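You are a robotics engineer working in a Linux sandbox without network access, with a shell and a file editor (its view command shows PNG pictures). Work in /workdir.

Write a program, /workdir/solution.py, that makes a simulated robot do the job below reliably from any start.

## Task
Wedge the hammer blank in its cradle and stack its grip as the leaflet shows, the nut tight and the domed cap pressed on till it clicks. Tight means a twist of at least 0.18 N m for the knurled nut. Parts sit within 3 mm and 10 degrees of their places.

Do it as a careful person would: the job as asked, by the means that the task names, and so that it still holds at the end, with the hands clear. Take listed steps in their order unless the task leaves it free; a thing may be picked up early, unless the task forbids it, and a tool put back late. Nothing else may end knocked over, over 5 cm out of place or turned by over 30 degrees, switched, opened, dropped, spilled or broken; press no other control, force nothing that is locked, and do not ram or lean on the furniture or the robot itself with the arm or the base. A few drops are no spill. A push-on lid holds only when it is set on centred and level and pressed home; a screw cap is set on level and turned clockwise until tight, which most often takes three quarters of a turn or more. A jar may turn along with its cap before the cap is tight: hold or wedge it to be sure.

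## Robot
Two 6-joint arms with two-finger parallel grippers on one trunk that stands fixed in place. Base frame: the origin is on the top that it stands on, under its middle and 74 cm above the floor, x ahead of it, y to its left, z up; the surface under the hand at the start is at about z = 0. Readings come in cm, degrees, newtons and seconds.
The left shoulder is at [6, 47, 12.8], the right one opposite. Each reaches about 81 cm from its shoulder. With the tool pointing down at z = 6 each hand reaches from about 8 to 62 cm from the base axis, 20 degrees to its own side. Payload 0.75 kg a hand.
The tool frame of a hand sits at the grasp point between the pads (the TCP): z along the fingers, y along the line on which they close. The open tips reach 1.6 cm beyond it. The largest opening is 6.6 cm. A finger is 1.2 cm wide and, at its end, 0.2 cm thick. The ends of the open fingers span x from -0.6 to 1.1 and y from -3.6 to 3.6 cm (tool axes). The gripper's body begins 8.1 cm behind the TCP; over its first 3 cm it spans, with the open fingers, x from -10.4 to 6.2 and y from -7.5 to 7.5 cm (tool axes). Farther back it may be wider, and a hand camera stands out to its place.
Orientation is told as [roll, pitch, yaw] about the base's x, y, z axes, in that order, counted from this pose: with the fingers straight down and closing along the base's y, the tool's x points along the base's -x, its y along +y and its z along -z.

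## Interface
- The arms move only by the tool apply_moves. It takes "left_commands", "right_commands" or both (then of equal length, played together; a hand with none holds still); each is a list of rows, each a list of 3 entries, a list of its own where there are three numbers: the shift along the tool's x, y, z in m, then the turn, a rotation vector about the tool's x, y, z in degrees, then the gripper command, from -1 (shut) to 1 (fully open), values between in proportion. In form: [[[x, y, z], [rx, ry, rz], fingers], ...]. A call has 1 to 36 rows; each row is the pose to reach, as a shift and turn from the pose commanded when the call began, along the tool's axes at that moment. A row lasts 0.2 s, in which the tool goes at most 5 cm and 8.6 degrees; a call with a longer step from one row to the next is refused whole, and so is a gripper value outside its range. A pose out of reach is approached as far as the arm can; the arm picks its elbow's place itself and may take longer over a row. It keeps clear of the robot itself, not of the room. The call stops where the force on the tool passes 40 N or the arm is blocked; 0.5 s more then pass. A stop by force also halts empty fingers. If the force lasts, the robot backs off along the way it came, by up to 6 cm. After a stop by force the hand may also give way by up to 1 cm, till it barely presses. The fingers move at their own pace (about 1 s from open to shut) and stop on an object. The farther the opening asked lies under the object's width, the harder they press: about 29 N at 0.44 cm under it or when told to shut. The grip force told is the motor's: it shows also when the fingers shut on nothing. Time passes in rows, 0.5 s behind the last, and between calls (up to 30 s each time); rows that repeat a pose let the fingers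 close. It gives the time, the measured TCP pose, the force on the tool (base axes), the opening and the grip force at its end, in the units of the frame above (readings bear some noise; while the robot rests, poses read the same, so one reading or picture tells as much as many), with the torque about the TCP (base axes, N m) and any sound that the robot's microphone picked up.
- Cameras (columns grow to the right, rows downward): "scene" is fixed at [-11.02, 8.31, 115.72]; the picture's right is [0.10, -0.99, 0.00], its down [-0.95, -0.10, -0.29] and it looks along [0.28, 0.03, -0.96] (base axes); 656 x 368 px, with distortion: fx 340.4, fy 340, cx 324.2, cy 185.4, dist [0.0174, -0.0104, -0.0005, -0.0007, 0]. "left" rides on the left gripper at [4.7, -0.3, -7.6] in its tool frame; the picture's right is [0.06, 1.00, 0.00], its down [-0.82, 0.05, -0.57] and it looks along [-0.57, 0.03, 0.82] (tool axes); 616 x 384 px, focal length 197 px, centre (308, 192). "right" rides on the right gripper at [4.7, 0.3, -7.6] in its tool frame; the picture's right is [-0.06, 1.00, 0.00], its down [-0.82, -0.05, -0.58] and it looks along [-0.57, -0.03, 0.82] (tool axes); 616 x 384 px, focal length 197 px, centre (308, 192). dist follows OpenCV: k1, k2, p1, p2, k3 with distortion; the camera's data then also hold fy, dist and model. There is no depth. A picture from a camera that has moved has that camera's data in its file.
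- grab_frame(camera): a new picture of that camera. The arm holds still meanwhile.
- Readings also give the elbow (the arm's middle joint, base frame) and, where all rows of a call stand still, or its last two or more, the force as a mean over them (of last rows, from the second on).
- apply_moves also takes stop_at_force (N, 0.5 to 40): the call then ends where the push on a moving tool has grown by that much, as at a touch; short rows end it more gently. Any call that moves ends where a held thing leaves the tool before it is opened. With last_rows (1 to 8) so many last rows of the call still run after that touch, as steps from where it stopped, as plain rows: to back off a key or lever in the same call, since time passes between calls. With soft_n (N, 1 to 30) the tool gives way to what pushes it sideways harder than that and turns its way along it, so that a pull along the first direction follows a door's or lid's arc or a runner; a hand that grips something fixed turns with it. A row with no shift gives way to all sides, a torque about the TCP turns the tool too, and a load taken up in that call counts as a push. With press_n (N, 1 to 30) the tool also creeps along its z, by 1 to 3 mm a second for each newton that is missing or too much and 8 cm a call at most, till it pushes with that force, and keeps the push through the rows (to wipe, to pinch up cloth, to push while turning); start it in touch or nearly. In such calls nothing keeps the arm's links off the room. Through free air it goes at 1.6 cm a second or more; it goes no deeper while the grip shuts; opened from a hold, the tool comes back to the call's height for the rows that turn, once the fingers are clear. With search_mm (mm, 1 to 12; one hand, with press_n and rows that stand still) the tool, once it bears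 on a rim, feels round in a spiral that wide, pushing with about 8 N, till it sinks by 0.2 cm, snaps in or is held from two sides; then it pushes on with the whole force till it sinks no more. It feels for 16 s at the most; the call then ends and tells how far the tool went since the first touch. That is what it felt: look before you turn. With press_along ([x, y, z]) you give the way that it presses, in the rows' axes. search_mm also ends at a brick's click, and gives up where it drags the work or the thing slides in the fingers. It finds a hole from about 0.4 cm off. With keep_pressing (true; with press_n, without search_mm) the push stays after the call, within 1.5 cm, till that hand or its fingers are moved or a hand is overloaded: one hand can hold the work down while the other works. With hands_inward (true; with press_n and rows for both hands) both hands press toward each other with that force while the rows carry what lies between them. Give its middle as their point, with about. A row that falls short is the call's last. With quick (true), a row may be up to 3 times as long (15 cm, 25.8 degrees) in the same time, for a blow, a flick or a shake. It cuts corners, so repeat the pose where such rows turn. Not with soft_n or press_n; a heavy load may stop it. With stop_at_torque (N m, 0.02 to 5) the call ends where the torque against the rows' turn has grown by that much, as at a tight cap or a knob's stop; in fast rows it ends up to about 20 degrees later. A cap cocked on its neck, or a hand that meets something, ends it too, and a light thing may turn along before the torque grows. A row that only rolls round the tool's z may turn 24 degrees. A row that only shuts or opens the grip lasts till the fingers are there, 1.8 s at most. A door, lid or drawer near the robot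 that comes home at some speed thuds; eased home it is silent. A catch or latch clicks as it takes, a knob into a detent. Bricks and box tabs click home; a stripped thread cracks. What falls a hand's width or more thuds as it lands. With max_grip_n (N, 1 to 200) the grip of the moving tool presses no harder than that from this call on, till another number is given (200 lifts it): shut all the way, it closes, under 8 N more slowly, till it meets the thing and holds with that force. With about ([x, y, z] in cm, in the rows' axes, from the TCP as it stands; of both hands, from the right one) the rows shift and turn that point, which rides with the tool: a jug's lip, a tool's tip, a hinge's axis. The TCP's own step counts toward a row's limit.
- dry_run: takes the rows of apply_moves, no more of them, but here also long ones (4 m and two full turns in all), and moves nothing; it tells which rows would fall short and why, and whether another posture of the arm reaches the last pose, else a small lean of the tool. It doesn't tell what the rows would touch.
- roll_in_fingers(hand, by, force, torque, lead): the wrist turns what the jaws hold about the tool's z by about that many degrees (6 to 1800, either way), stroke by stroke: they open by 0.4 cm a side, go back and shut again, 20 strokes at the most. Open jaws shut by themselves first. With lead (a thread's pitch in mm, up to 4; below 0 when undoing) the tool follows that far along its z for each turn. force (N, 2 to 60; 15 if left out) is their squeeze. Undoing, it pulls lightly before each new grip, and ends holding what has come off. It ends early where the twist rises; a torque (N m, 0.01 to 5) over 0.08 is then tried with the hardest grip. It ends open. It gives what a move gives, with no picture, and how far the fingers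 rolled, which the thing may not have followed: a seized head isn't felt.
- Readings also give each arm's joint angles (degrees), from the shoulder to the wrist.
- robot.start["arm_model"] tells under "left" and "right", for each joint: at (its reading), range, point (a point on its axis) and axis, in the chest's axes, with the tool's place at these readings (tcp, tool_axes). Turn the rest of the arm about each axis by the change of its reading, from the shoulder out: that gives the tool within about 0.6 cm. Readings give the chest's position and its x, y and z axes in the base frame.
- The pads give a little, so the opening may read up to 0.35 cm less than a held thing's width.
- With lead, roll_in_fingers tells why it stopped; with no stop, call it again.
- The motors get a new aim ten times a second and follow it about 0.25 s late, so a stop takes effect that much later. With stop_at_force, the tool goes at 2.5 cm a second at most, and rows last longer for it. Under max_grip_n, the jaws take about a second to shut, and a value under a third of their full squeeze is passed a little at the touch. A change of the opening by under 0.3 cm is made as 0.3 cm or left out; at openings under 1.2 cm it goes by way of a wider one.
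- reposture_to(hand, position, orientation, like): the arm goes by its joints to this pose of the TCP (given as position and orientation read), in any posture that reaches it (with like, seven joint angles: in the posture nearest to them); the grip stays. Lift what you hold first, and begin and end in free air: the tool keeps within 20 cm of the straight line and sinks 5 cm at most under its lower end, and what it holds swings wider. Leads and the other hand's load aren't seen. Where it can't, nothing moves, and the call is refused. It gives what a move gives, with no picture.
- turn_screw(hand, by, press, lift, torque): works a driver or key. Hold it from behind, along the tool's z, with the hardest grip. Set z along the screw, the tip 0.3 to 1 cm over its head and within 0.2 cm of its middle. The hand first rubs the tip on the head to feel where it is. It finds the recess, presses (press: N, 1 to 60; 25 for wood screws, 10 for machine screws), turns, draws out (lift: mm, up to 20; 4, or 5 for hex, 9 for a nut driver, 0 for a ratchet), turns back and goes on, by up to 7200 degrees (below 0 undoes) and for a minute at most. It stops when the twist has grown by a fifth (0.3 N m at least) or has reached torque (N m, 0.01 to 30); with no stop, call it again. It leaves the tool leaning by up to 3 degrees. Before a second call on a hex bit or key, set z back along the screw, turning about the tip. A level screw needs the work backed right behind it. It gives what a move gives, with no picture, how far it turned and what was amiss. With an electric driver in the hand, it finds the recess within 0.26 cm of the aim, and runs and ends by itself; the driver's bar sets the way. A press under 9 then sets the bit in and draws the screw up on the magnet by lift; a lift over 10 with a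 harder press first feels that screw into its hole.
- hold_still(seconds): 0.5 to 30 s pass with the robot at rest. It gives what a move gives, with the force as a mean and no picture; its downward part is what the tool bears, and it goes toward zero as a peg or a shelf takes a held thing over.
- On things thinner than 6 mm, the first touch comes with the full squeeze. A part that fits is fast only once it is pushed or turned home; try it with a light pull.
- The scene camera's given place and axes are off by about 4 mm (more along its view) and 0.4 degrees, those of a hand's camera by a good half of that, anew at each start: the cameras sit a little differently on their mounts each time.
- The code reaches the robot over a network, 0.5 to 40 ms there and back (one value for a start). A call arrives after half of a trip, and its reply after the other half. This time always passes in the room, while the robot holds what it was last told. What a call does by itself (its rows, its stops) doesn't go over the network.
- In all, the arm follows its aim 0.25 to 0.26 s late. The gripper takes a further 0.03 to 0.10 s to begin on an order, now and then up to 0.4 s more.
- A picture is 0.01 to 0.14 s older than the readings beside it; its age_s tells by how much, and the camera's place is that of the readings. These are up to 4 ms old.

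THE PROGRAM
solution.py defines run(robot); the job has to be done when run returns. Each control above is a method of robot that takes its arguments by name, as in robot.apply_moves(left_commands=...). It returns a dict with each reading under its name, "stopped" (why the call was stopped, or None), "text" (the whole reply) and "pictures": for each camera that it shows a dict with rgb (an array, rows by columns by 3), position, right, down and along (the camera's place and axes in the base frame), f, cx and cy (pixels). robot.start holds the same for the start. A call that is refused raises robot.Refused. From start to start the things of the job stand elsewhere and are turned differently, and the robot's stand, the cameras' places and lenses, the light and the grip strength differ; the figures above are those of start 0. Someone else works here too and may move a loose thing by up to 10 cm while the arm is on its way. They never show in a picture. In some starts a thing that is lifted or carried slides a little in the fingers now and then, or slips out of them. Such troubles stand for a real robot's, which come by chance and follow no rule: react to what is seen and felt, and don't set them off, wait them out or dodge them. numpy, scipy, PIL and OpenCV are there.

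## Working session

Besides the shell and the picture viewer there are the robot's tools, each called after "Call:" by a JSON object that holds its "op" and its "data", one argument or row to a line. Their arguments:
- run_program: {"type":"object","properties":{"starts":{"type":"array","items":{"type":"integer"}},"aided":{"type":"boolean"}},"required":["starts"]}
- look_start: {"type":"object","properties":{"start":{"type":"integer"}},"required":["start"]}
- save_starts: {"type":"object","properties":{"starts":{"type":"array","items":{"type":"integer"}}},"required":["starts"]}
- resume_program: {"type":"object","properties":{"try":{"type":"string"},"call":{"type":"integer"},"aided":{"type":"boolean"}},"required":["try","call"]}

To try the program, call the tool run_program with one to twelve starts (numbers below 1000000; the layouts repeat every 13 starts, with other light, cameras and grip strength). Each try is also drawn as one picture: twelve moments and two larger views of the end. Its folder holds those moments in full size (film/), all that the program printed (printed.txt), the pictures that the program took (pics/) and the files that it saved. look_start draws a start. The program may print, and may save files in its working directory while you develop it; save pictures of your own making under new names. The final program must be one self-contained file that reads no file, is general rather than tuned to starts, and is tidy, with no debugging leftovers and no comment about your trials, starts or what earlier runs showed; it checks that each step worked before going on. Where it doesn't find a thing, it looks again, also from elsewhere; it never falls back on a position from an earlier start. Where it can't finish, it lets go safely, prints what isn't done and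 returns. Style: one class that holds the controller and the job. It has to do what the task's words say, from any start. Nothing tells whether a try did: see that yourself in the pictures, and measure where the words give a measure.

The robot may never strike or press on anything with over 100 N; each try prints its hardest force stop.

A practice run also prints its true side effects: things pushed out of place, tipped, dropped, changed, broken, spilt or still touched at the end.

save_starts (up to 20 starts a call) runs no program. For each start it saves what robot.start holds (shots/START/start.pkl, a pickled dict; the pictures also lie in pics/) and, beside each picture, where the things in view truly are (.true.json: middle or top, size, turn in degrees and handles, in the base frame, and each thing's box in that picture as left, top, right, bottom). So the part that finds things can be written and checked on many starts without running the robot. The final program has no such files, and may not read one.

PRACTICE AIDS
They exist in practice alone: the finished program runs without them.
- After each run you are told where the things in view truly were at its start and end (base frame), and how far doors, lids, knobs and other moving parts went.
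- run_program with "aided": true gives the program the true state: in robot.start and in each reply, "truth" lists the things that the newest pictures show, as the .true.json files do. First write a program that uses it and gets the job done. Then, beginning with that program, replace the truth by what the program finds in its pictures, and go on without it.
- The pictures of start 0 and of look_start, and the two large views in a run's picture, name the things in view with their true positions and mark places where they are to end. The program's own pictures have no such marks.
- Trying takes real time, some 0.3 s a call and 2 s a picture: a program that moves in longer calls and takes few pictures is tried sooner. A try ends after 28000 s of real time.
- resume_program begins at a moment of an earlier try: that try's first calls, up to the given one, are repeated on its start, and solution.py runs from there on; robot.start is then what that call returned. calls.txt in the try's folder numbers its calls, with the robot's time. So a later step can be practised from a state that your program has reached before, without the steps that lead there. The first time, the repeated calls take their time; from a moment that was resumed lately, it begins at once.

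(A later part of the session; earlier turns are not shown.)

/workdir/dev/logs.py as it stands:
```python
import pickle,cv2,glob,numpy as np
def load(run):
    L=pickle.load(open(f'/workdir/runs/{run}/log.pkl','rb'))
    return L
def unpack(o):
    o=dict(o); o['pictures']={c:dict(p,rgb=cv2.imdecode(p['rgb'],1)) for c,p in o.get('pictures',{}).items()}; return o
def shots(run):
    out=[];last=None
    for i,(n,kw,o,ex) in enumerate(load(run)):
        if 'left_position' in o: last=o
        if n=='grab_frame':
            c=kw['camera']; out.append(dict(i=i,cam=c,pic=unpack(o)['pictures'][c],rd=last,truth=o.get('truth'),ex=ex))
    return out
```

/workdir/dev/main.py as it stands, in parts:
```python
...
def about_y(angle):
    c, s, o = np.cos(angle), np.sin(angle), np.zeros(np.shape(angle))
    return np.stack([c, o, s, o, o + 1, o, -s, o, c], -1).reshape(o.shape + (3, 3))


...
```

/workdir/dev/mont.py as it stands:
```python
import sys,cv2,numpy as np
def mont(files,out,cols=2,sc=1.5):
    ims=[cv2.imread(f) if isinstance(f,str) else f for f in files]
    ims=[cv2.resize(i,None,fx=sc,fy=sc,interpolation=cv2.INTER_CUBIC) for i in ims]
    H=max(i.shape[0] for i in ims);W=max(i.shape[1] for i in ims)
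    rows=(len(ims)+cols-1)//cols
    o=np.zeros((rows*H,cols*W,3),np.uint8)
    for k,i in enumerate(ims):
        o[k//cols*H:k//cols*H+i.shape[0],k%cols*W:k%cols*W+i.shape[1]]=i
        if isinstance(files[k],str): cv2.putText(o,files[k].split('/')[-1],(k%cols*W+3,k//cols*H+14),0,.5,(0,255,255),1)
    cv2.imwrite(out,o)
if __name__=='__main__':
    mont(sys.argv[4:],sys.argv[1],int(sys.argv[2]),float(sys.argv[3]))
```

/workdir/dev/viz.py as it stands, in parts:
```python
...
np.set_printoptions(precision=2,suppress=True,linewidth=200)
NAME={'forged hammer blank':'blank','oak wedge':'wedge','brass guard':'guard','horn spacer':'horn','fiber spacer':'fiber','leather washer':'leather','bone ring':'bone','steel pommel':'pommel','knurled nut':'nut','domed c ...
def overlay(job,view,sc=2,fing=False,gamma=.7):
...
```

View /workdir/tmp/a.png

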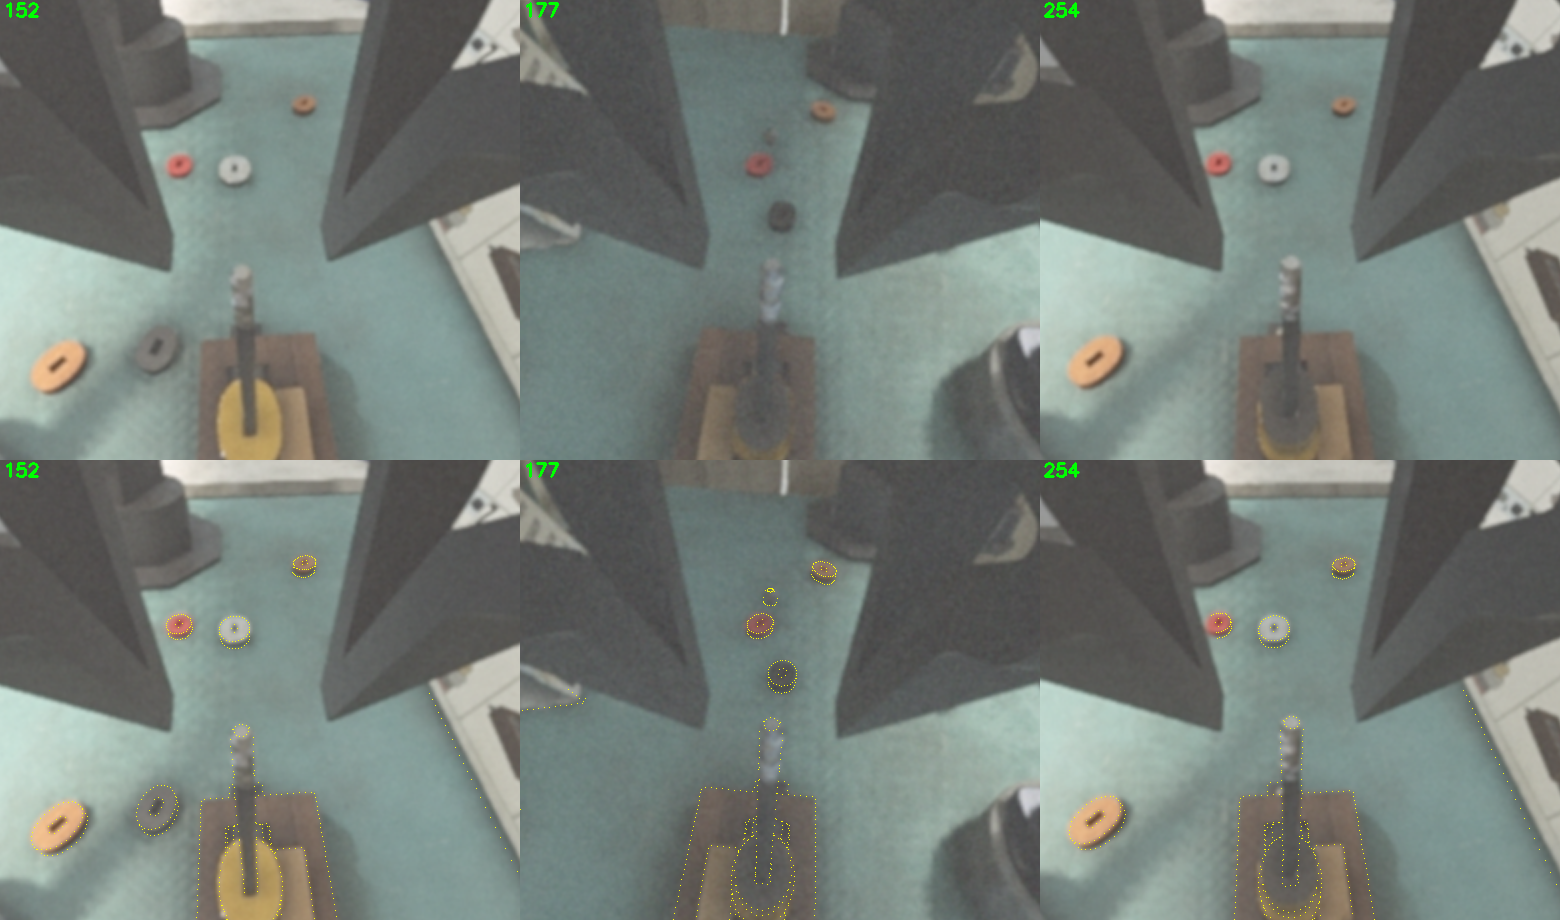

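```bash
cd /workdir; python - <<'E'
import sys;sys.path.insert(0,'/workdir/dev')
from viz import *
L=load('051_start138')
np.set_printoptions(precision=2,suppress=True)
for i in [*range(105,113),*range(144,151),*range(182,189),*range(220,227)]:
    n,kw,o,ex=L[i]
    g=[t for t in ex.get('things',[]) if t[0]=='guard']
    print(i,n[:5],*[o[k] for k in ('right_position','right_orientation','right_grip_width','right_wrist_force') if k in o], [(t['centre'],t['yaw']) for t in o.get('truth',[]) if 'guard' in t['name']], g and g[0][1][:3,3])
E
grep -n "def hooks" -A22 dev/src/a_geometry.py; grep -n "def grasps" -B2 -A62 dev/src/a_geometry.py; grep -n "^DRAG\|^STAND\|^LEAST\|^DROP_Z\|^PAD" dev/src/*.py
python dev/pics.py 051_start138 3 2.0 180,440,100,330 106 108 145 183 185 221 223 297
```

```text
105 apply [0.6, -31.92, 5.38] [47.1, 2.0, -167.4] 0.0 [0.9, -0.9, 1.6] [([0.4, -34.7, 0.4], -140.0)] [  1.18 -34.65   0.  ]
106 grab_ [([0.4, -34.7, 0.4], -140.0)] [  1.18 -34.65   0.  ]
107 apply [1.02, -33.74, 3.47] [48.6, 1.6, -166.3] 0.0 [-0.5, -0.8, -3.0] [([0.4, -34.7, 0.4], -140.0)] [  1.2 -34.6  -0. ]
108 grab_ [([0.4, -34.7, 0.4], -140.0)] [  1.2 -34.6  -0. ]
109 apply [1.26, -34.44, 2.89] [47.6, 1.9, -168.1] 0.0 [0.5, -0.6, 2.4] [([0.4, -34.7, 0.4], -140.0)] [  1.19 -34.61  -0.  ]
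110 apply [1.42, -34.76, 2.73] [48.3, 2.2, -167.4] 0.0 [1.5, -2.9, 0.6] [([0.4, -34.7, 0.4], -140.0)] [  1.19 -34.61  -0.  ]
111 apply [6.46, -30.44, 2.15] [49.0, 1.5, -167.4] 0.0 [-0.4, -1.6, -1.2] [([0.4, -34.6, 0.4], -140.0)] [  1.19 -34.61  -0.  ]
112 apply [5.92, -28.55, 4.13] [49.5, 1.2, -167.4] 0.0 [0.5, 0.3, -1.6] [([0.4, -34.6, 0.4], -140.0)] [  6.55 -30.16   0.  ]
144 apply [1.41, -32.02, 5.08] [-48.6, -2.4, 13.4] 0.0 [-0.1, 0.7, -0.1] [([0.4, -34.6, 0.4], -140.0)] [  1.16 -34.68   0.  ]
145 grab_ [([0.4, -34.6, 0.4], -140.0)] [  1.16 -34.68   0.  ]
146 apply [1.68, -33.39, 3.66] [-48.5, -2.2, 11.4] 0.0 [-0.7, 0.5, -1.3] [([0.4, -34.6, 0.4], -140.0)] [  1.03 -34.57  -0.  ]
147 grab_ [([0.4, -34.6, 0.4], -140.0)] [  1.03 -34.57  -0.  ]
148 apply [1.91, -34.46, 2.7] [-48.1, -2.1, 11.0] 0.0 [-1.0, 1.7, -2.1] [([0.4, -34.6, 0.4], -140.0)] [  1.03 -34.57  -0.  ]
149 apply [6.93, -30.48, 2.55] [-49.4, -1.3, 10.8] 0.0 [-2.0, -4.1, 7.1] [([3.8, -32.2, 0.6], -128.0)] [  1.03 -34.57  -0.  ]
150 apply [6.46, -28.64, 4.63] [-49.8, -1.0, 10.8] 0.0 [1.3, -1.8, -0.7] [([3.8, -32.3, 0.4], -128.0)] [  6.52 -30.18   0.  ]
182 apply [5.43, -31.27, 5.12] [-2.2, 28.3, 78.2] 4.9 [0.7, 1.1, -0.2] [([3.8, -32.3, 0.4], -128.0)] [  4.53 -32.31  -0.  ]
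183 grab_ [([3.8, -32.3, 0.4], -128.0)] [  4.53 -32.31  -0.  ]
184 apply [5.14, -32.04, 3.25] [-1.9, 28.1, 78.5] 4.9 [1.0, 3.2, -2.3] [([3.8, -32.3, 0.4], -128.0)] [  4.5  -32.27   0.  ]
185 grab_ [([3.8, -32.3, 0.4], -128.0)] [  4.5  -32.27   0.  ]
186 apply [5.02, -32.71, 2.06] [-2.0, 28.2, 78.8] 4.9 [-0.4, 0.9, -1.4] [([3.8, -32.3, 0.4], -128.0)] [  4.5  -32.27   0.  ]
187 apply [5.06, -32.53, 2.0] [-2.0, 27.6, 78.8] 0.0 [0.0, 4.4, -2.4] [([3.1, -34.8, 0.4], -99.0)] [  4.5  -32.27   0.  ]
188 apply [5.05, -32.64, 2.08] [-2.0, 27.9, 78.8] 4.84 [-0.5, 1.2, -0.3] [([3.1, -34.8, 0.4], -97.0)] [  4.5  -32.27   0.  ]
220 apply [4.12, -32.35, 5.23] [-48.3, -2.9, 13.0] 0.0 [0.4, -1.0, -0.2] [([3.1, -34.8, 0.4], -97.0)] [  3.84 -34.83  -0.  ]
221 grab_ [([3.1, -34.8, 0.4], -97.0)] [  3.84 -34.83  -0.  ]
222 apply [4.11, -33.49, 3.67] [-48.4, -1.7, 12.5] 0.0 [0.2, -1.4, 0.3] [([3.1, -34.8, 0.4], -97.0)] [  3.7  -34.67  -0.  ]
223 grab_ [([3.1, -34.8, 0.4], -97.0)] [  3.7  -34.67  -0.  ]
224 apply [4.45, -34.64, 2.72] [-48.2, -2.3, 10.9] 0.0 [-0.5, 0.0, 0.3] [([3.1, -34.8, 0.4], -97.0)] [  3.7  -34.68  -0.  ]
225 apply [7.86, -28.75, 2.17] [-48.9, -1.8, 11.0] 0.0 [-1.2, 2.0, -2.2] [([3.1, -34.8, 0.4], -97.0)] [  3.7  -34.68  -0.  ]
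226 apply [7.44, -26.91, 4.26] [-49.4, -1.8, 10.6] 0.0 [0.4, -2.3, 0.0] [([3.1, -34.8, 0.4], -97.0)] [  7.34 -28.77  -0.  ]
435:def hooks(ring):
436-    """Ways to set a corner of the shut fingertips on top of a ring's middle, as tool poses in its frame."""
437-    ways, (_, width, height) = [], ring.model.size
438-    top = apply(ring.pose, ring.model.middle) + (0, 0, min(width, height / max(abs(ring.pose[2, 2]), 0.1)) / 2)
439-    for yaw, tilt, roll in product(range(0, 360, 15), (15, 30, 45), range(0, 360, 45)):
440-        T = aim((0, 0, 0), yaw, tilt) @ pose(yaw=roll * DEG)
441-        tip = apply(T, box(-0.15, 0.85, -0.2, 0.2, 1.6))
442-        lowest = tip[tip[:, 2] < tip[:, 2].min() + 0.01].mean(0)
443-        ways.append(SimpleNamespace(pose=inverse(ring.pose) @ shifted(T, top - lowest), opening=0, strain=abs(tilt - 25) / 50, rise=3.5))
444-    return ways
445-
446-
398-
399-@cache
400:def grasps(kind, use="fit"):
401-    """Ways to hold a thing, as tool poses in its frame: to "fit" it, to "stand" it on the bench,
402-    to "shift" it as it has fallen, or to "right" the blank in its cradle."""
403-    size, ways, loose = SHAPES[kind].size, [], use == "stand"
404-
405-    def add(x, z, yaw, tilt, width, strain, rise):
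406-        ways.append(SimpleNamespace(pose=aim((x, 0, z), yaw, tilt) @ pose(-PAD * (kind != "nut", 1, 1)), width=width,
407-                                    opening=width + 1.6, release=width + release(kind), strain=strain, rise=rise))
408-
409-    if use == "shift":
410-        holds = {"blank": [(0, 3.6, 90, 1.85)], "wedge": [(0, 2.6, 90, 3.6), (0.9, 2.6, 0, 1.5)], "cap": [(0, 0.55, 0, 1.6)]}
411-        for (x, z, yaw, width), side, lean in product(holds.get(kind, []), (-1, 1), (-30, -15, 0, 15, 30)):
412-            add(-x * side, z, yaw, side * 90 + lean, width, abs(lean) / 50, 4)
413-    elif use == "right":
414-        for yaw in range(0, 360, 30):
415-            add(0, STUD_Z - 0.05, yaw, 0, 1.6, 0, 3.5)
416-    elif kind == "blank":
417-        for tilt in (-15, 0, 15, 30):
418-            add(0, 13.8, 0, tilt, 0.58, abs(tilt) / 40, 6.5)
419-        for tilt in (-60, -55, -50) * loose:
420-            add(0, 4.1, 90, tilt, 1.8, 1.5, 4)
421-    elif kind == "wedge":
422-        for tilt in (-55, -50, -45, -40, -30, -15, 0, 15, 30, 40, 45, 50, 55, 60):
423-            add(0, 3.7, 90, tilt, 3.6, abs(tilt) / 150, 4)
424-            for x in (0, 1.2, 1.5):
425-                add(-x * np.sign(tilt), 3.7, 0, tilt, 1.56, 0.6 + abs(tilt) / 150 + x / 10, 4)
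426-    else:
427-        tilts = (-45, -35, -25, -12, 0, 12, 25, 35, 45, 55) if loose else {"nut": (0,), "cap": (0, 10, 20)}.get(kind, (-20, -10, 0, 10, 20, 30))
428-        for tilt, yaw in product(tilts, range(-75, 91, 15) if loose and kind not in ROUND else (0,)):
429-            z = 0.15 + 0.5 * np.cos(tilt * DEG) + 0.5 * abs(np.sin(tilt * DEG))
430-            width = np.hypot(size[0] * np.sin(yaw * DEG), size[1] * np.cos(yaw * DEG))
431-            add(0, z, yaw, tilt, width, abs(tilt - (0 if kind in ROUND else 12)) / 50 + min(abs(yaw), 120 - abs(yaw)) / 100, 3.5)
432-    return ways
433-
434-
435-def hooks(ring):
436-    """Ways to set a corner of the shut fingertips on top of a ring's middle, as tool poses in its frame."""
437-    ways, (_, width, height) = [], ring.model.size
438-    top = apply(ring.pose, ring.model.middle) + (0, 0, min(width, height / max(abs(ring.pose[2, 2]), 0.1)) / 2)
439-    for yaw, tilt, roll in product(range(0, 360, 15), (15, 30, 45), range(0, 360, 45)):
440-        T = aim((0, 0, 0), yaw, tilt) @ pose(yaw=roll * DEG)
441-        tip = apply(T, box(-0.15, 0.85, -0.2, 0.2, 1.6))
442-        lowest = tip[tip[:, 2] < tip[:, 2].min() + 0.01].mean(0)
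443-        ways.append(SimpleNamespace(pose=inverse(ring.pose) @ shifted(T, top - lowest), opening=0, strain=abs(tilt - 25) / 50, rise=3.5))
444-    return ways
445-
446-
dev/src/a_geometry.py:278:STAND = [solid(oval(10.6, 10.6, 0, 12), oval(10.6, 10.6, 6.3, 12)), solid(oval(6.8, 6.8, 6.3, 12), oval(6.8, 6.8, 10.8, 12)),
dev/src/a_geometry.py:283:PAD = np.array([0.3, 0, 1.1])           # the middle of the pads' last centimetre, in the tool frame
dev/src/a_geometry.py:355:DROP_Z = STUD_Z - 7.8                   # as low as the gripper's body lets it bring a ring; it slides the rest
dev/src/a_geometry.py:359:DRAG = 7                                # how far a part is drawn out of a tight corner
dev/src/b_pictures.py:11:LEAST_MERIT = 4.0                       # of edges and tones together, for a spot to count as a part
```

View /workdir/tmp/a.png

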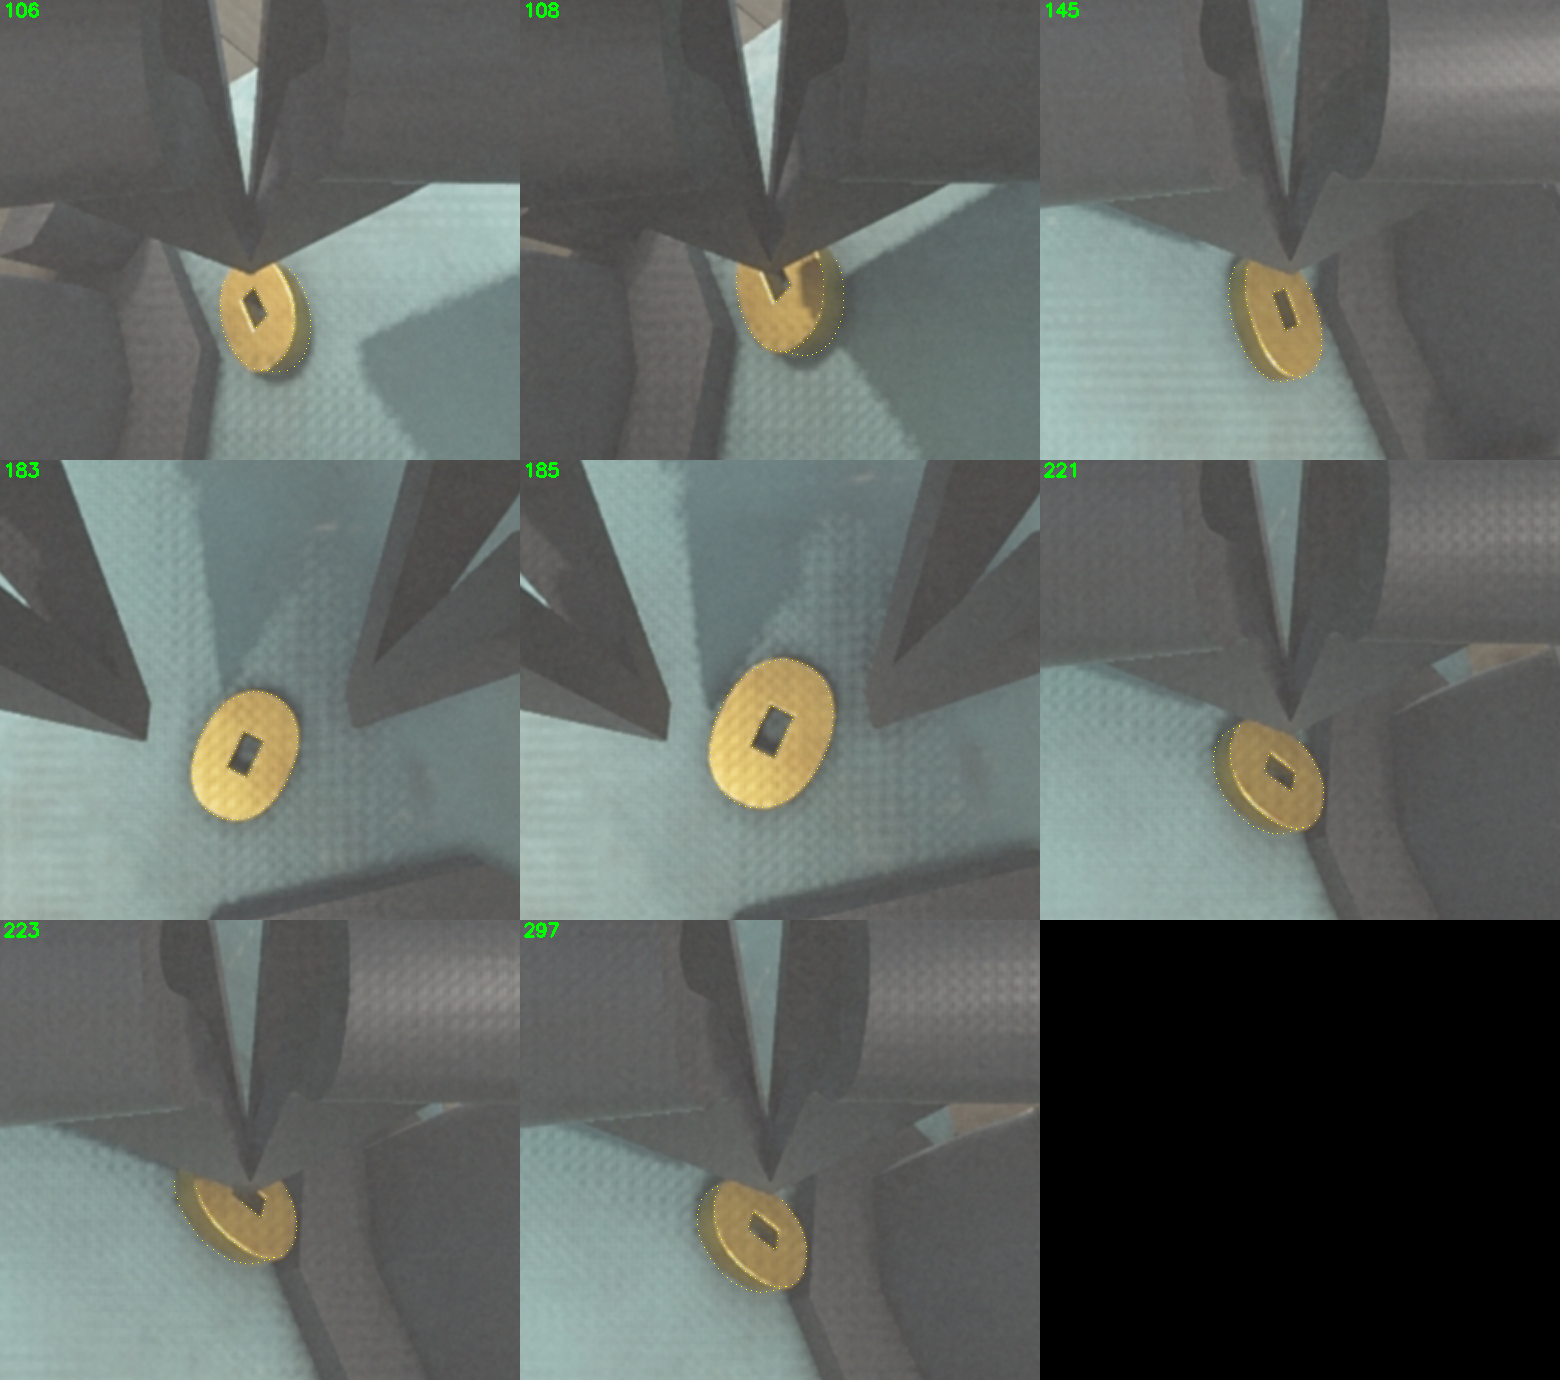

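```bash
cd /workdir; cat > tmp/t110.py <<'E'
import sys;sys.path.insert(0,'/workdir/dev')
from viz import *
import glob,re,os
np.set_printoptions(precision=1,suppress=True,linewidth=200)
N={'guard':'brass guard','horn':'horn spacer','fiber':'fiber spacer','leather':'leather washer','bone':'bone ring','pommel':'steel pommel'}
for f in sorted(glob.glob('runs/0[345]*/notes.txt')):
    run=f.split('/')[1]; T=open(f).read().split('\n'); L=None
    for i,l in enumerate(T):
        m=re.match(r'(\d+) \S+ trip (\w+) (\w+) (room|bench) ([\d.]+)',l)
        if not m or m[2] not in N: continue
        if L is None:
            L=load(run); base=int(T[0].split()[0]); base=0 if base<25 else None
            if base is None:
                c=open(f'runs/{run}/calls.txt').read().strip().split('\n'); base=len(c)-(len(L)-1)
        end=next((k for k in T[i+1:] if ' SETBACK' in k or ' width ' in k),None)
        if end is None: continue
        a,b=int(m[1])-base,int(end.split()[0])-base
        def tr(k):
            for q in range(k,0,-1):
                ts=[t for t in L[q][2].get('truth') or [] if t['name']==N[m[2]]]
                if ts and m[3]+'_position' in L[b][2]: return min(ts,key=lambda t:np.linalg.norm(np.subtract(t['centre'],L[b][2][m[3]+'_position'])))
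        p,q=tr(a+2),tr(b)
        o=L[b][2]
        if p is None or m[3]+'_orientation' not in o: continue
        R=Rotation.from_euler('xyz',o[m[3]+'_orientation'],degrees=True).as_matrix()@about_y(np.pi)
        d=np.subtract(q['centre'],p['centre'])
        ob=(np.degrees(np.arctan2(R[1,1],R[0,1]))-p['yaw'])%180-90
        extra=[L[k][2].get(m[3]+'_position',[0,0,0])[2] for k in (b-2,b-1)] if m[4]=='room' else ''
        print(run,m[1],m[2],m[4],m[5],p['centre'],'moved',d[:2],'ori',o[m[3]+'_orientation'],'obl %.0f'%ob,extra,end.split(None,2)[2][:32])
E
python tmp/t110.py
```

```text
038_start50 153 guard bench 0.54 [9.6, -4.3, 0.4] moved [0. 0.] ori [0.1, -12.5, 148.6] obl -89  width guard 3.89 4.00
040_start66 460 leather bench 0.67 [7.1, -14.4, 0.6] moved [0.  0.1] ori [1.7, -10.9, -34.3] obl 29  width leather 2.88 2.93
042_start79 259 bone bench 0.59 [6.8, 28.3, 0.6] moved [0. 0.] ori [3.6, 11.7, -58.0] obl 1  width bone 2.78 2.95
042_start80 102 guard bench 1.12 [8.8, -33.3, 0.4] moved [0.  0.1] ori [-2.8, 24.5, 49.7] obl 16  width guard 3.05 3.08
042_start81 304 leather bench 1.62 [7.8, -34.2, 0.6] moved [-0.1  0. ] ori [-4.2, 36.9, 89.7] obl -17  width leather 2.71 2.78
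042_start81 348 fiber bench 1.32 [5.7, 34.4, 0.4] moved [-0.1  0. ] ori [2.3, 31.3, -67.3] obl -16  width fiber 2.58 2.64
042_start84 171 guard bench 1.30 [2.7, -33.5, 0.4] moved [-0.2 -0.3] ori [-1.9, 33.7, 69.9] obl 12  width guard 2.88 3.08
042_start84 216 horn bench 0.75 [7.7, 4.5, 0.5] moved [-0.1  0.1] ori [-0.6, -24.3, -145.3] obl 86  width horn 3.08 3.20
042_start84 488 fiber bench 1.23 [7.6, 33.8, 0.4] moved [-0.1 -0.1] ori [-0.3, 27.2, -82.2] obl 12  width fiber 2.57 2.64
042_start85 274 fiber bench 0.99 [6.8, 31.2, 0.4] moved [0.1 0. ] ori [-0.9, 35.8, -33.1] obl 3  width fiber 2.46 2.60
042_start86 143 guard bench 1.07 [4.3, -31.5, 0.4] moved [-0.1  0. ] ori [-2.0, 28.2, 66.1] obl 12  width guard 3.01 3.08
042_start86 384 leather bench 0.77 [-2.2, 33.1, 0.6] moved [0. 0.] ori [1.4, 25.0, -114.3] obl 1  width leather 2.56 2.73
042_start86 425 fiber bench 0.90 [14.4, 33.2, 0.4] moved [-0.1  0. ] ori [1.5, 24.9, -80.9] obl 1  width fiber 2.48 2.60
042_start87 579 fiber bench 1.93 [18.0, 46.9, 0.4] moved [0. 0.] ori [3.1, 35.9, 4.7] obl -81  width fiber 3.10 3.16
042_start87 639 fiber bench 0.89 [11.7, 13.0, 0.4] moved [0. 0.] ori [-2.6, 3.3, 173.3] obl 83  width fiber 3.07 3.20
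044_start66 450 leather bench 0.52 [10.0, 5.4, 0.6] moved [0.1 0. ] ori [2.2, -11.2, -84.9] obl 17  width leather 2.70 2.78
047_start111 304 fiber bench 1.00 [6.8, 31.2, 0.4] moved [0.1 0. ] ori [-0.7, 35.8, -33.2] obl 3  width fiber 2.46 2.60
047_start112 130 guard bench 1.11 [5.5, -30.7, 0.4] moved [0. 0.] ori [-2.6, 27.7, 46.9] obl 13  width guard 3.04 3.08
047_start112 343 fiber bench 0.90 [14.4, 33.2, 0.4] moved [0. 0.] ori [1.6, 24.8, -80.3] obl 2  width fiber 2.46 2.60
047_start113 199 bone bench 1.23 [5.3, 33.2, 0.6] moved [0.1 0. ] ori [3.1, 26.5, -86.3] obl -35  width bone 3.12 3.13
047_start113 291 fiber bench 1.88 [18.0, 46.9, 0.4] moved [0. 0.] ori [2.7, 36.2, 4.4] obl -81  width fiber 3.10 3.16
047_start114 99 guard bench 1.48 [-0.9, -35.3, 0.4] moved [0. 0.] ori [-0.7, 26.1, 123.8] obl 78  width guard 3.86 3.94
047_start115 281 fiber bench 1.34 [3.2, 34.7, 0.4] moved [0. 0.] ori [-2.2, 35.3, -106.2] obl -14  width fiber 2.55 2.64
047_start116 280 bone bench 0.54 [-2.3, 30.3, 0.6] moved [0. 0.] ori [-3.7, -10.2, 21.2] obl -87  width bone 3.47 3.60
047_start116 485 pommel bench 0.39 [14.9, 26.7, 0.5] moved [0. 0.] ori [0.6, -9.5, -168.7] obl -89  width pommel 3.89 4.00
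047_start118 276 bone bench 0.37 [1.0, 26.6, 0.6] moved [0. 0.] ori [-2.4, -13.8, 29.9] obl -89  width bone 3.47 3.60
047_start119 80 guard bench 1.22 [8.8, -33.3, 0.4] moved [-0.9 -1.6] ori [-2.5, 23.7, 63.7] obl 30  width guard 0.00 3.28
047_start119 142 guard bench 1.28 [7.4, -34.8, 0.4] moved [-0.1  0. ] ori [-3.6, 34.6, 83.2] obl 14  width guard 2.97 3.08
047_start120 118 guard bench 1.23 [-3.8, -34.7, 0.4] moved [0. 0.] ori [-2.9, 27.4, 129.2] obl 73  width guard 3.89 3.94
047_start120 310 leather bench 1.55 [7.8, -34.2, 0.6] moved [-0.1  0. ] ori [-4.2, 36.7, 75.9] obl -31  width leather 2.90 2.93
047_start120 351 fiber bench 1.32 [5.7, 34.4, 0.4] moved [0. 0.] ori [2.3, 31.4, -68.0] obl -17  width fiber 2.58 2.64
049_start123 80 guard bench 1.28 [2.7, -33.5, 0.4] moved [-0.1 -0.3] ori [-1.4, 33.9, 69.2] obl 11  width guard 2.89 3.08
049_start123 125 horn bench 0.75 [7.7, 4.5, 0.5] moved [ 0.1 -0.1] ori [-0.5, -24.6, -144.6] obl 87  width horn 3.11 3.20
049_start123 299 leather bench 0.52 [0.1, -27.6, 0.6] moved [0. 0.] ori [1.3, -10.5, -38.0] obl 28  width leather 2.89 2.93
049_start123 365 fiber bench 1.22 [7.6, 33.8, 0.4] moved [0. 0.] ori [-0.2, 27.0, -82.7] obl 11  width fiber 2.59 2.64
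049_start123 424 fiber bench 0.82 [22.4, -10.3, 0.4] moved [0. 0.] ori [0.0, -24.9, 106.6] obl 85  width fiber 3.11 3.20
049_start125 128 guard bench 1.05 [5.5, -30.4, 0.4] moved [-0.1  0. ] ori [-2.4, 27.6, 47.5] obl 13  width guard 3.00 3.08
049_start125 354 fiber bench 0.90 [14.4, 33.2, 0.4] moved [0. 0.] ori [1.4, 24.7, -80.6] obl 2  width fiber 2.46 2.60
049_start126 212 bone bench 1.22 [5.3, 33.2, 0.6] moved [-0.1  0. ] ori [2.7, 26.3, -87.9] obl -36  width bone 3.09 3.13
049_start126 304 fiber bench 1.87 [18.0, 46.9, 0.4] moved [0. 0.] ori [2.9, 36.1, 4.4] obl -81  width fiber 3.07 3.16
049_start127 102 guard bench 1.43 [-0.9, -35.3, 0.4] moved [0. 0.] ori [-0.2, 36.1, 138.6] obl -87  width guard 3.88 4.00
049_start128 321 fiber bench 1.33 [3.2, 34.7, 0.4] moved [0. 0.] ori [-2.4, 34.9, -104.5] obl -12  width fiber 2.55 2.64
049_start129 339 pommel bench 0.39 [14.9, 26.7, 0.5] moved [ 0.  -0.1] ori [0.7, -9.5, -168.2] obl -88  width pommel 3.91 4.00
051_start131 254 bone bench 0.38 [1.0, 26.6, 0.6] moved [ 0.1 -0.1] ori [-2.2, -14.0, 29.5] obl -89  width bone 3.47 3.60
051_start132 116 guard bench 0.78 [13.9, -33.3, 0.4] moved [-0.1  0.1] ori [-3.3, 24.8, 33.9] obl -1  width guard 2.88 3.00
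051_start133 265 leather bench 1.61 [7.8, -34.2, 0.6] moved [-0.1  0. ] ori [-4.2, 36.7, 76.4] obl -30  width leather 2.89 2.93
051_start133 311 fiber bench 1.31 [5.7, 34.4, 0.4] moved [0. 0.] ori [2.2, 31.5, -69.3] obl -18  width fiber 2.60 2.64
051_start134 110 guard bench 1.20 [1.7, -28.6, 0.4] moved [0.  0.1] ori [-1.4, -26.4, -14.0] obl 89  width guard 3.88 4.00
051_start136 83 guard bench 1.29 [2.7, -33.5, 0.4] moved [0. 0.] ori [-1.6, 34.0, 68.9] obl 11  width guard 3.00 3.08
051_start136 126 horn bench 0.76 [7.7, 4.5, 0.5] moved [ 0.1 -0.1] ori [-0.4, -24.0, -145.2] obl 87  width horn 3.08 3.20
051_start136 328 fiber bench 1.23 [7.6, 33.8, 0.4] moved [-0.1 -0.1] ori [-0.4, 26.9, -81.9] obl 12  width fiber 2.58 2.64
051_start137 285 fiber bench 1.01 [6.8, 31.2, 0.4] moved [ 0.  -0.1] ori [-1.2, 35.6, -33.8] obl 3  width fiber 2.48 2.60
051_start138 104 guard room 2.30 [0.4, -34.7, 0.4] moved [0.  0.1] ori [49.5, 1.2, -167.4] obl -29 [2.73, 2.15] SETBACK the guard had to be draw
051_start138 143 guard room 2.64 [0.4, -34.6, 0.4] moved [3.4 2.3] ori [-49.8, -1.0, 10.8] obl -30 [2.7, 2.55] SETBACK the guard had to be draw
051_start138 181 guard bench 1.31 [3.8, -32.3, 0.4] moved [-0.7 -2.5] ori [-2.0, 27.6, 78.8] obl 28  width guard 0.00 3.28
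051_start138 219 guard room 10.48 [3.1, -34.8, 0.4] moved [0. 0.] ori [-49.4, -1.8, 10.6] obl -74 [2.72, 2.17] SETBACK the guard had to be draw
051_start138 257 guard room 10.31 [3.1, -34.8, 0.4] moved [0.  0.1] ori [49.4, 1.6, -170.7] obl -76 [2.77, 2.16] SETBACK the guard had to be draw
051_start138 295 guard room 10.68 [3.1, -34.7, 0.4] moved [0.4 0. ] ori [-49.0, -1.8, 9.6] obl -76 [2.82, 2.1] SETBACK the guard had to be draw
051_start139 206 bone bench 1.20 [5.3, 33.2, 0.6] moved [0. 0.] ori [2.9, 26.1, -72.6] obl -21  width bone 2.89 3.00
051_start139 297 fiber bench 1.85 [18.0, 46.9, 0.4] moved [0. 0.] ori [2.8, 36.0, 4.2] obl -81  width fiber 3.08 3.16
051_start140 111 guard bench 1.49 [-0.9, -35.3, 0.4] moved [0.1 0.1] ori [-0.6, 25.7, 123.0] obl 77  width guard 3.86 3.94
```

```bash
cd /workdir; sed -i 's/(room|bench) (\[\\d.\]+)/(room) ([-\\d.]+)/; s#runs/0\[345\]\*#runs/0[2345]*#' tmp/t110.py; python tmp/t110.py; sed -n 225,300p dev/src/a_geometry.py
```

```text
038_start50 111 guard room -1.17 [6.2, 1.6, 0.4] moved [ 3.4 -5.9] ori [22.8, -21.9, 84.7] obl 37 [2.58, 2.53] SETBACK the guard had to be draw
040_start66 422 leather room -4.02 [8.2, -13.8, 1.3] moved [-1.1 -0.6] ori [-28.4, -27.5, 66.3] obl -70 [4.46, 3.96] SETBACK the leather had to be dr
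041_start69 388 leather room -4.10 [29.4, 13.0, 1.3] moved [-0.5 -0.7] ori [-7.1, 11.5, 60.2] obl 90 [4.37, 3.66] SETBACK the leather had to be dr
042_start79 402 fiber room -4.42 [25.0, -26.4, 1.3] moved [-0.1 -0.3] ori [-26.8, -22.7, -25.5] obl -13 [4.2, 3.54] SETBACK the fiber had to be draw
042_start86 101 guard room -0.04 [0.4, -34.7, 0.4] moved [3.9 3.2] ori [49.2, 1.9, -170.3] obl -32 [2.62, 2.55] SETBACK the guard had to be draw
044_start66 408 leather room -4.04 [8.2, -13.8, 1.3] moved [-1.2 -0.6] ori [-26.3, -31.2, 95.6] obl -41 [4.44, 3.89] SETBACK the leather had to be dr
047_start112 87 guard room -0.12 [0.4, -34.7, 0.4] moved [5.1 4. ] ori [50.0, 1.4, -169.8] obl -31 [2.66, 2.46] SETBACK the guard had to be draw
049_start125 84 guard room -0.15 [0.4, -34.7, 0.4] moved [5.1 4.3] ori [49.3, 1.1, -168.7] obl -30 [2.69, 2.45] SETBACK the guard had to be draw
051_start138 104 guard room 2.30 [0.4, -34.7, 0.4] moved [0.  0.1] ori [49.5, 1.2, -167.4] obl -29 [2.73, 2.15] SETBACK the guard had to be draw
051_start138 143 guard room 2.64 [0.4, -34.6, 0.4] moved [3.4 2.3] ori [-49.8, -1.0, 10.8] obl -30 [2.7, 2.55] SETBACK the guard had to be draw
051_start138 219 guard room 10.48 [3.1, -34.8, 0.4] moved [0. 0.] ori [-49.4, -1.8, 10.6] obl -74 [2.72, 2.17] SETBACK the guard had to be draw
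051_start138 257 guard room 10.31 [3.1, -34.8, 0.4] moved [0.  0.1] ori [49.4, 1.6, -170.7] obl -76 [2.77, 2.16] SETBACK the guard had to be draw
051_start138 295 guard room 10.68 [3.1, -34.7, 0.4] moved [0.4 0. ] ori [-49.0, -1.8, 9.6] obl -76 [2.82, 2.1] SETBACK the guard had to be draw
def card(width):
    """A standing card, with its origin in the middle of its front foot and x toward its back."""
    return shape(solid(box(0, 19.3, -width / 2, width / 2, 0), box(9.5, 9.8, -width / 2, width / 2, 26.5)), spacing=1.2)


def cradle():
    """The bolted block, with its origin under the pocket and y toward the wedge's notch."""
    top = RIM_Z
    pocket = [(4.33, -1.38), (4.33, 1.38), (1.88, 1.38), (1.88, 2.95), (-1.88, 2.95), (-1.88, 1.38), (-4.33, 1.38), (-4.33, -1.38)]
    tab = np.array([[6.18, -1.22, 0.1], [8.43, -1.22, 0.1], [8.43, 1.22, 0.1], [6.18, 1.22, 0.1]])
    strap = solid(rectangle(16.86, 2.44, 0), rectangle(16.86, 2.44, 0.1), hide="low high side")
    return shape(solid(box(-6.18, 6.18, -2.97, 4.58, 0), box(-6.18, 6.18, -2.97, 4.58, top)), strap,
                 lines=[loop(np.c_[pocket, np.full(8, top)]), tab, tab * [-1, 1, 1]])


def blank(stack=()):
    """The blank as it stands on its head, with some rings on its tang."""
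    rings = [disc(kind, stack_height(stack[:k]), "low" * (k > 0) + "high" * (kind in stack[k + 1:k + 2])) for k, kind in enumerate(stack)]
    return shape(solid(head_section(-4, 2.6), head_section(4, 2.6), hide="low high"), *rings,
                 *(solid(head_section(4 * end, 2.6), head_section(4.25 * end, 2.2), hide="low") for end in (-1, 1)),
                 solid(rectangle(2.15, 1.38, 2.6), rectangle(1.68, 1.25, 4.05), hide="high"),
                 solid(rectangle(1.68, 1.25, 4.05), rectangle(2.0, 1.25, SHOULDER_Z), hide="low"),
                 solid(bevelled(1.1, 0.6, 0.1, SHOULDER_Z), bevelled(1.1, 0.6, 0.1, TANG_Z), True, hide="high"),
                 solid(bevelled(1.1, 0.6, 0.1, TANG_Z), bevelled(0.6, 0.6, 0.15, TANG_Z + 0.5), True, hide="low high"),
                 solid(oval(0.6, 0.6, TANG_Z + 0.5, 12), oval(0.6, 0.6, STUD_Z - 0.2, 12), True, hide="low high"),
                 solid(oval(0.6, 0.6, STUD_Z - 0.2, 12), oval(0.4, 0.4, STUD_Z, 12), True, hide="low"))


FLOOR_Z, RIM_Z, NOTCH_Y = 0.8, 2.77, 2.12            # in the cradle: the pocket's floor and rim, the middle of the wedge
SHOULDER_Z, TANG_Z, STUD_Z = 5.5, 15.8, 18.85        # on the blank: the grip's seat, the flat tang's end, the stud's tip
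RINGS = {"guard": (4.0, 3.0, 0.8), "horn": (3.2, 2.6, 1.0), "fiber": (3.2, 2.6, 0.8), "leather": (3.45, 2.73, 1.1),
         "bone": (3.6, 2.95, 1.2), "pommel": (4.0, 3.2, 1.0), "nut": (2.55, 2.55, 1.2)}
SHAPES = {
    "cradle": cradle(),
    "blank": blank(),
    "leaflet": card(42),
    "chart": card(20),
    "wedge": shape(solid(rectangle(3.6, 1.4, 0.3), rectangle(3.6, 1.6, 4.6), hide="low"),
                   solid(rectangle(3.3, 1.1, 0), rectangle(3.6, 1.4, 0.3), hide="high side")),
    "wedge ends": shape(solid(rectangle(3.3, 1.1, 0), rectangle(3.5, 1.3, 0.2), True, hide="low high"),
                        solid(rectangle(3.6, 1.6, 4.35), rectangle(3.6, 1.6, 4.55), True, hide="low high")),
    **{kind: ring(kind) for kind in RINGS},
    "nut": shape(solid(oval(2.56, 2.56, 0.05), oval(2.56, 2.56, 1.15), True), lines=[loop(oval(0.68, 0.68, 1.2, 16))]),
    "cap": shape(solid(oval(1.6, 1.6, 0, 20), oval(1.6, 1.6, 1.0, 20), True, hide="high"),
                 solid(oval(1.6, 1.6, 1.0, 20), oval(0.68, 0.68, 1.6, 20), True, hide="low")),
}
GRIP = ("guard", "horn", "fiber", "leather", "leather", "bone", "leather", "leather", "fiber", "horn", "pommel")
SMALL_PARTS = ("wedge", *GRIP, "nut", "cap")
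KINDS = tuple(dict.fromkeys(SMALL_PARTS))
ROUND = ("nut", "cap")
CARDS = ("leaflet", "chart")

# The robot's own fixed parts: the camera post between the arms and the foot of each arm.
STAND = [solid(oval(10.6, 10.6, 0, 12), oval(10.6, 10.6, 6.3, 12)), solid(oval(6.8, 6.8, 6.3, 12), oval(6.8, 6.8, 10.8, 12)),
         solid(oval(4.8, 4.8, 10, 8) - (0.5, 0, 0), oval(4.8, 4.8, 30, 8) - (6.9, 0, 0)),
         *(solid(oval(20.4, 20.4, 0, 12) + (*place[:2], 0), oval(20.4, 20.4, 2.5, 12) + (*place[:2], 0)) for place in SHOULDER.values())]

OPEN = 6.6
PAD = np.array([0.3, 0, 1.1])           # the middle of the pads' last centimetre, in the tool frame


def fingers(opening):
    """The two fingers in the tool frame."""
    def section(side, x0, x1, y0, y1, z):
        return box(x0, x1, *sorted(side * (opening / 2 + np.array([y0, y1]))), z)
    parts = []
    for side in (-1, 1):
        parts += [solid(section(side, -0.15, 0.85, 0, 0.23, 1.6), section(side, -2.7, 2.3, 0.4, 2.9, -5.6)),
                  solid(section(side, 1.0, 2.5, 0.4, 2.3, -4.2), section(side, -2.2, 3.1, 0.4, 2.7, -5.1)),
                  solid(section(side, -2.5, 3.1, 0.4, 2.7, -5.1), section(side, -2.5, 3.1, 0.4, 2.7, -8.1))]
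    return parts


def open_jaws():
    """The straight edges that a hand's camera sees of its open fingers, in the tool frame."""
    ends = np.array([[(-0.33, 0.04, 1.03), (-2.62, 0.68, -5.25)], [(0.83, 0.23, 1.56), (1.85, 2.43, -3.53)],
```

```bash
cd /workdir; ls runs/051_start138/*.pkl; cat dev/state.py | head -30; grep -n "def from_own_arm" -B2 -A22 dev/src/a_geometry.py; grep -n "def joint_slack" -B1 -A14 dev/src/a_geometry.py; grep -n "^LIMITS\|^RANGE" -A2 dev/src/a_geometry.py
```

```text
runs/051_start138/cp_00blank_28.pkl
runs/051_start138/cp_01wedge_48.pkl
runs/051_start138/cp_02guard_141.pkl
runs/051_start138/cp_02guard_179.pkl
runs/051_start138/cp_02guard_217.pkl
runs/051_start138/cp_02guard_255.pkl
runs/051_start138/cp_02guard_293.pkl
runs/051_start138/cp_02guard_331.pkl
runs/051_start138/cp_02guard_99.pkl
runs/051_start138/log.pkl
import sys;sys.path.insert(0,'/workdir/dev')
from viz import *
def job_at(run,call,base=0,L=None):
    L=L or load(run); i=call-base; ex=L[min(i+1,len(L)-1)][3]; rd=next(L[k][2] for k in range(i,-1,-1) if 'left_position' in L[k][2])
    class R: start=unpack(L[0][2])
    j=HammerJob.__new__(HammerJob); j.reply=rd; j.errors=ex['errors']; j.mount=ex['mount']; j.covariance=np.eye(36+6*len(ex['things']))*1e-6; j.last_look={h:np.zeros(6) for h in HANDS}
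    j.random=np.random.default_rng(0); j.things=[]; j.stack=ex.get('stack',()); j.tried=[]; j.jaws={h:0 for h in HANDS}; j.lead=ex['lead']; j.command=ex['command']; j.todo=list(('blank',)+SMALL_PARTS)
    for n,(k,T,hd,b) in enumerate(ex['things']):
        t=Thing(k,T,36+6*n); t.holder,t.placed=hd,b; j.things.append(t)
        if k=='blank': t.model=blank(j.stack)
    return j
327-
328-
329:def from_own_arm(hand, postures, points):
330-    """How far points that ride with the tool lie from what the robot keeps them off by its readings: post, base and upper arm."""
331-    T, (crank, _, _) = forward(hand, postures)
332-    points = apply(T, points)
333-    around, upper = points - SHOULDER[hand], (crank - SHOULDER[hand])[:, None] / UPPER_ARM
334-    radius, z = np.hypot(around[..., 0], around[..., 1]), points[..., 2]
335-    along = np.clip((around * upper).sum(2, keepdims=True), 0, UPPER_ARM)
336-    return np.min([from_post(points), np.maximum(radius - 11.6, abs(z - 6) - 3), np.maximum(radius - 6.5, z - 16),
337-                   np.linalg.norm(around - along * upper, axis=2) - 4.8], axis=0)
338-
339-
340-def hidden(parts, eye, points, grow=-0.03):
341-    """Whether convex bodies stand between an eye and each of the points."""
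342-    out = np.zeros(len(points), bool)
343-    for part in parts:
344-        near = points @ part.normals.T - part.depths - grow
345-        far = eye @ part.normals.T - part.depths - grow
346-        cross = near / np.where(near == far, 1e-9, near - far)
347-        enters = np.where((near > 0) & (far <= 0), cross, 0).max(1)
348-        leaves = np.where((near <= 0) & (far > 0), cross, 1).min(1)
349-        out |= (enters < leaves) & ~((near > 0) & (far > 0)).any(1)
350-    return out
351-
103-
104:def joint_slack(joints):
105-    """How far each joint is from the nearer end of its range."""
106-    return np.minimum(joints - LOWEST, HIGHEST - joints)
107-
108-
109-def cramp(slack):
110-    """How awkward a posture is whose joints have so much slack."""
111-    return (np.clip(1 - slack / (20 * DEG), 0, None) ** 2).sum(-1)
112-
113-
114-def forward(hand, joints):
115-    """Tool pose and the corners of the arm (crank, elbow, wrist) for one posture or a stack of them."""
116-    q = np.moveaxis(np.asarray(joints), -1, 0)
117-    R = about_z(q[0]) @ about_y(q[1])
118-    crank = SHOULDER[hand] + UPPER_ARM * R[..., 2]
```

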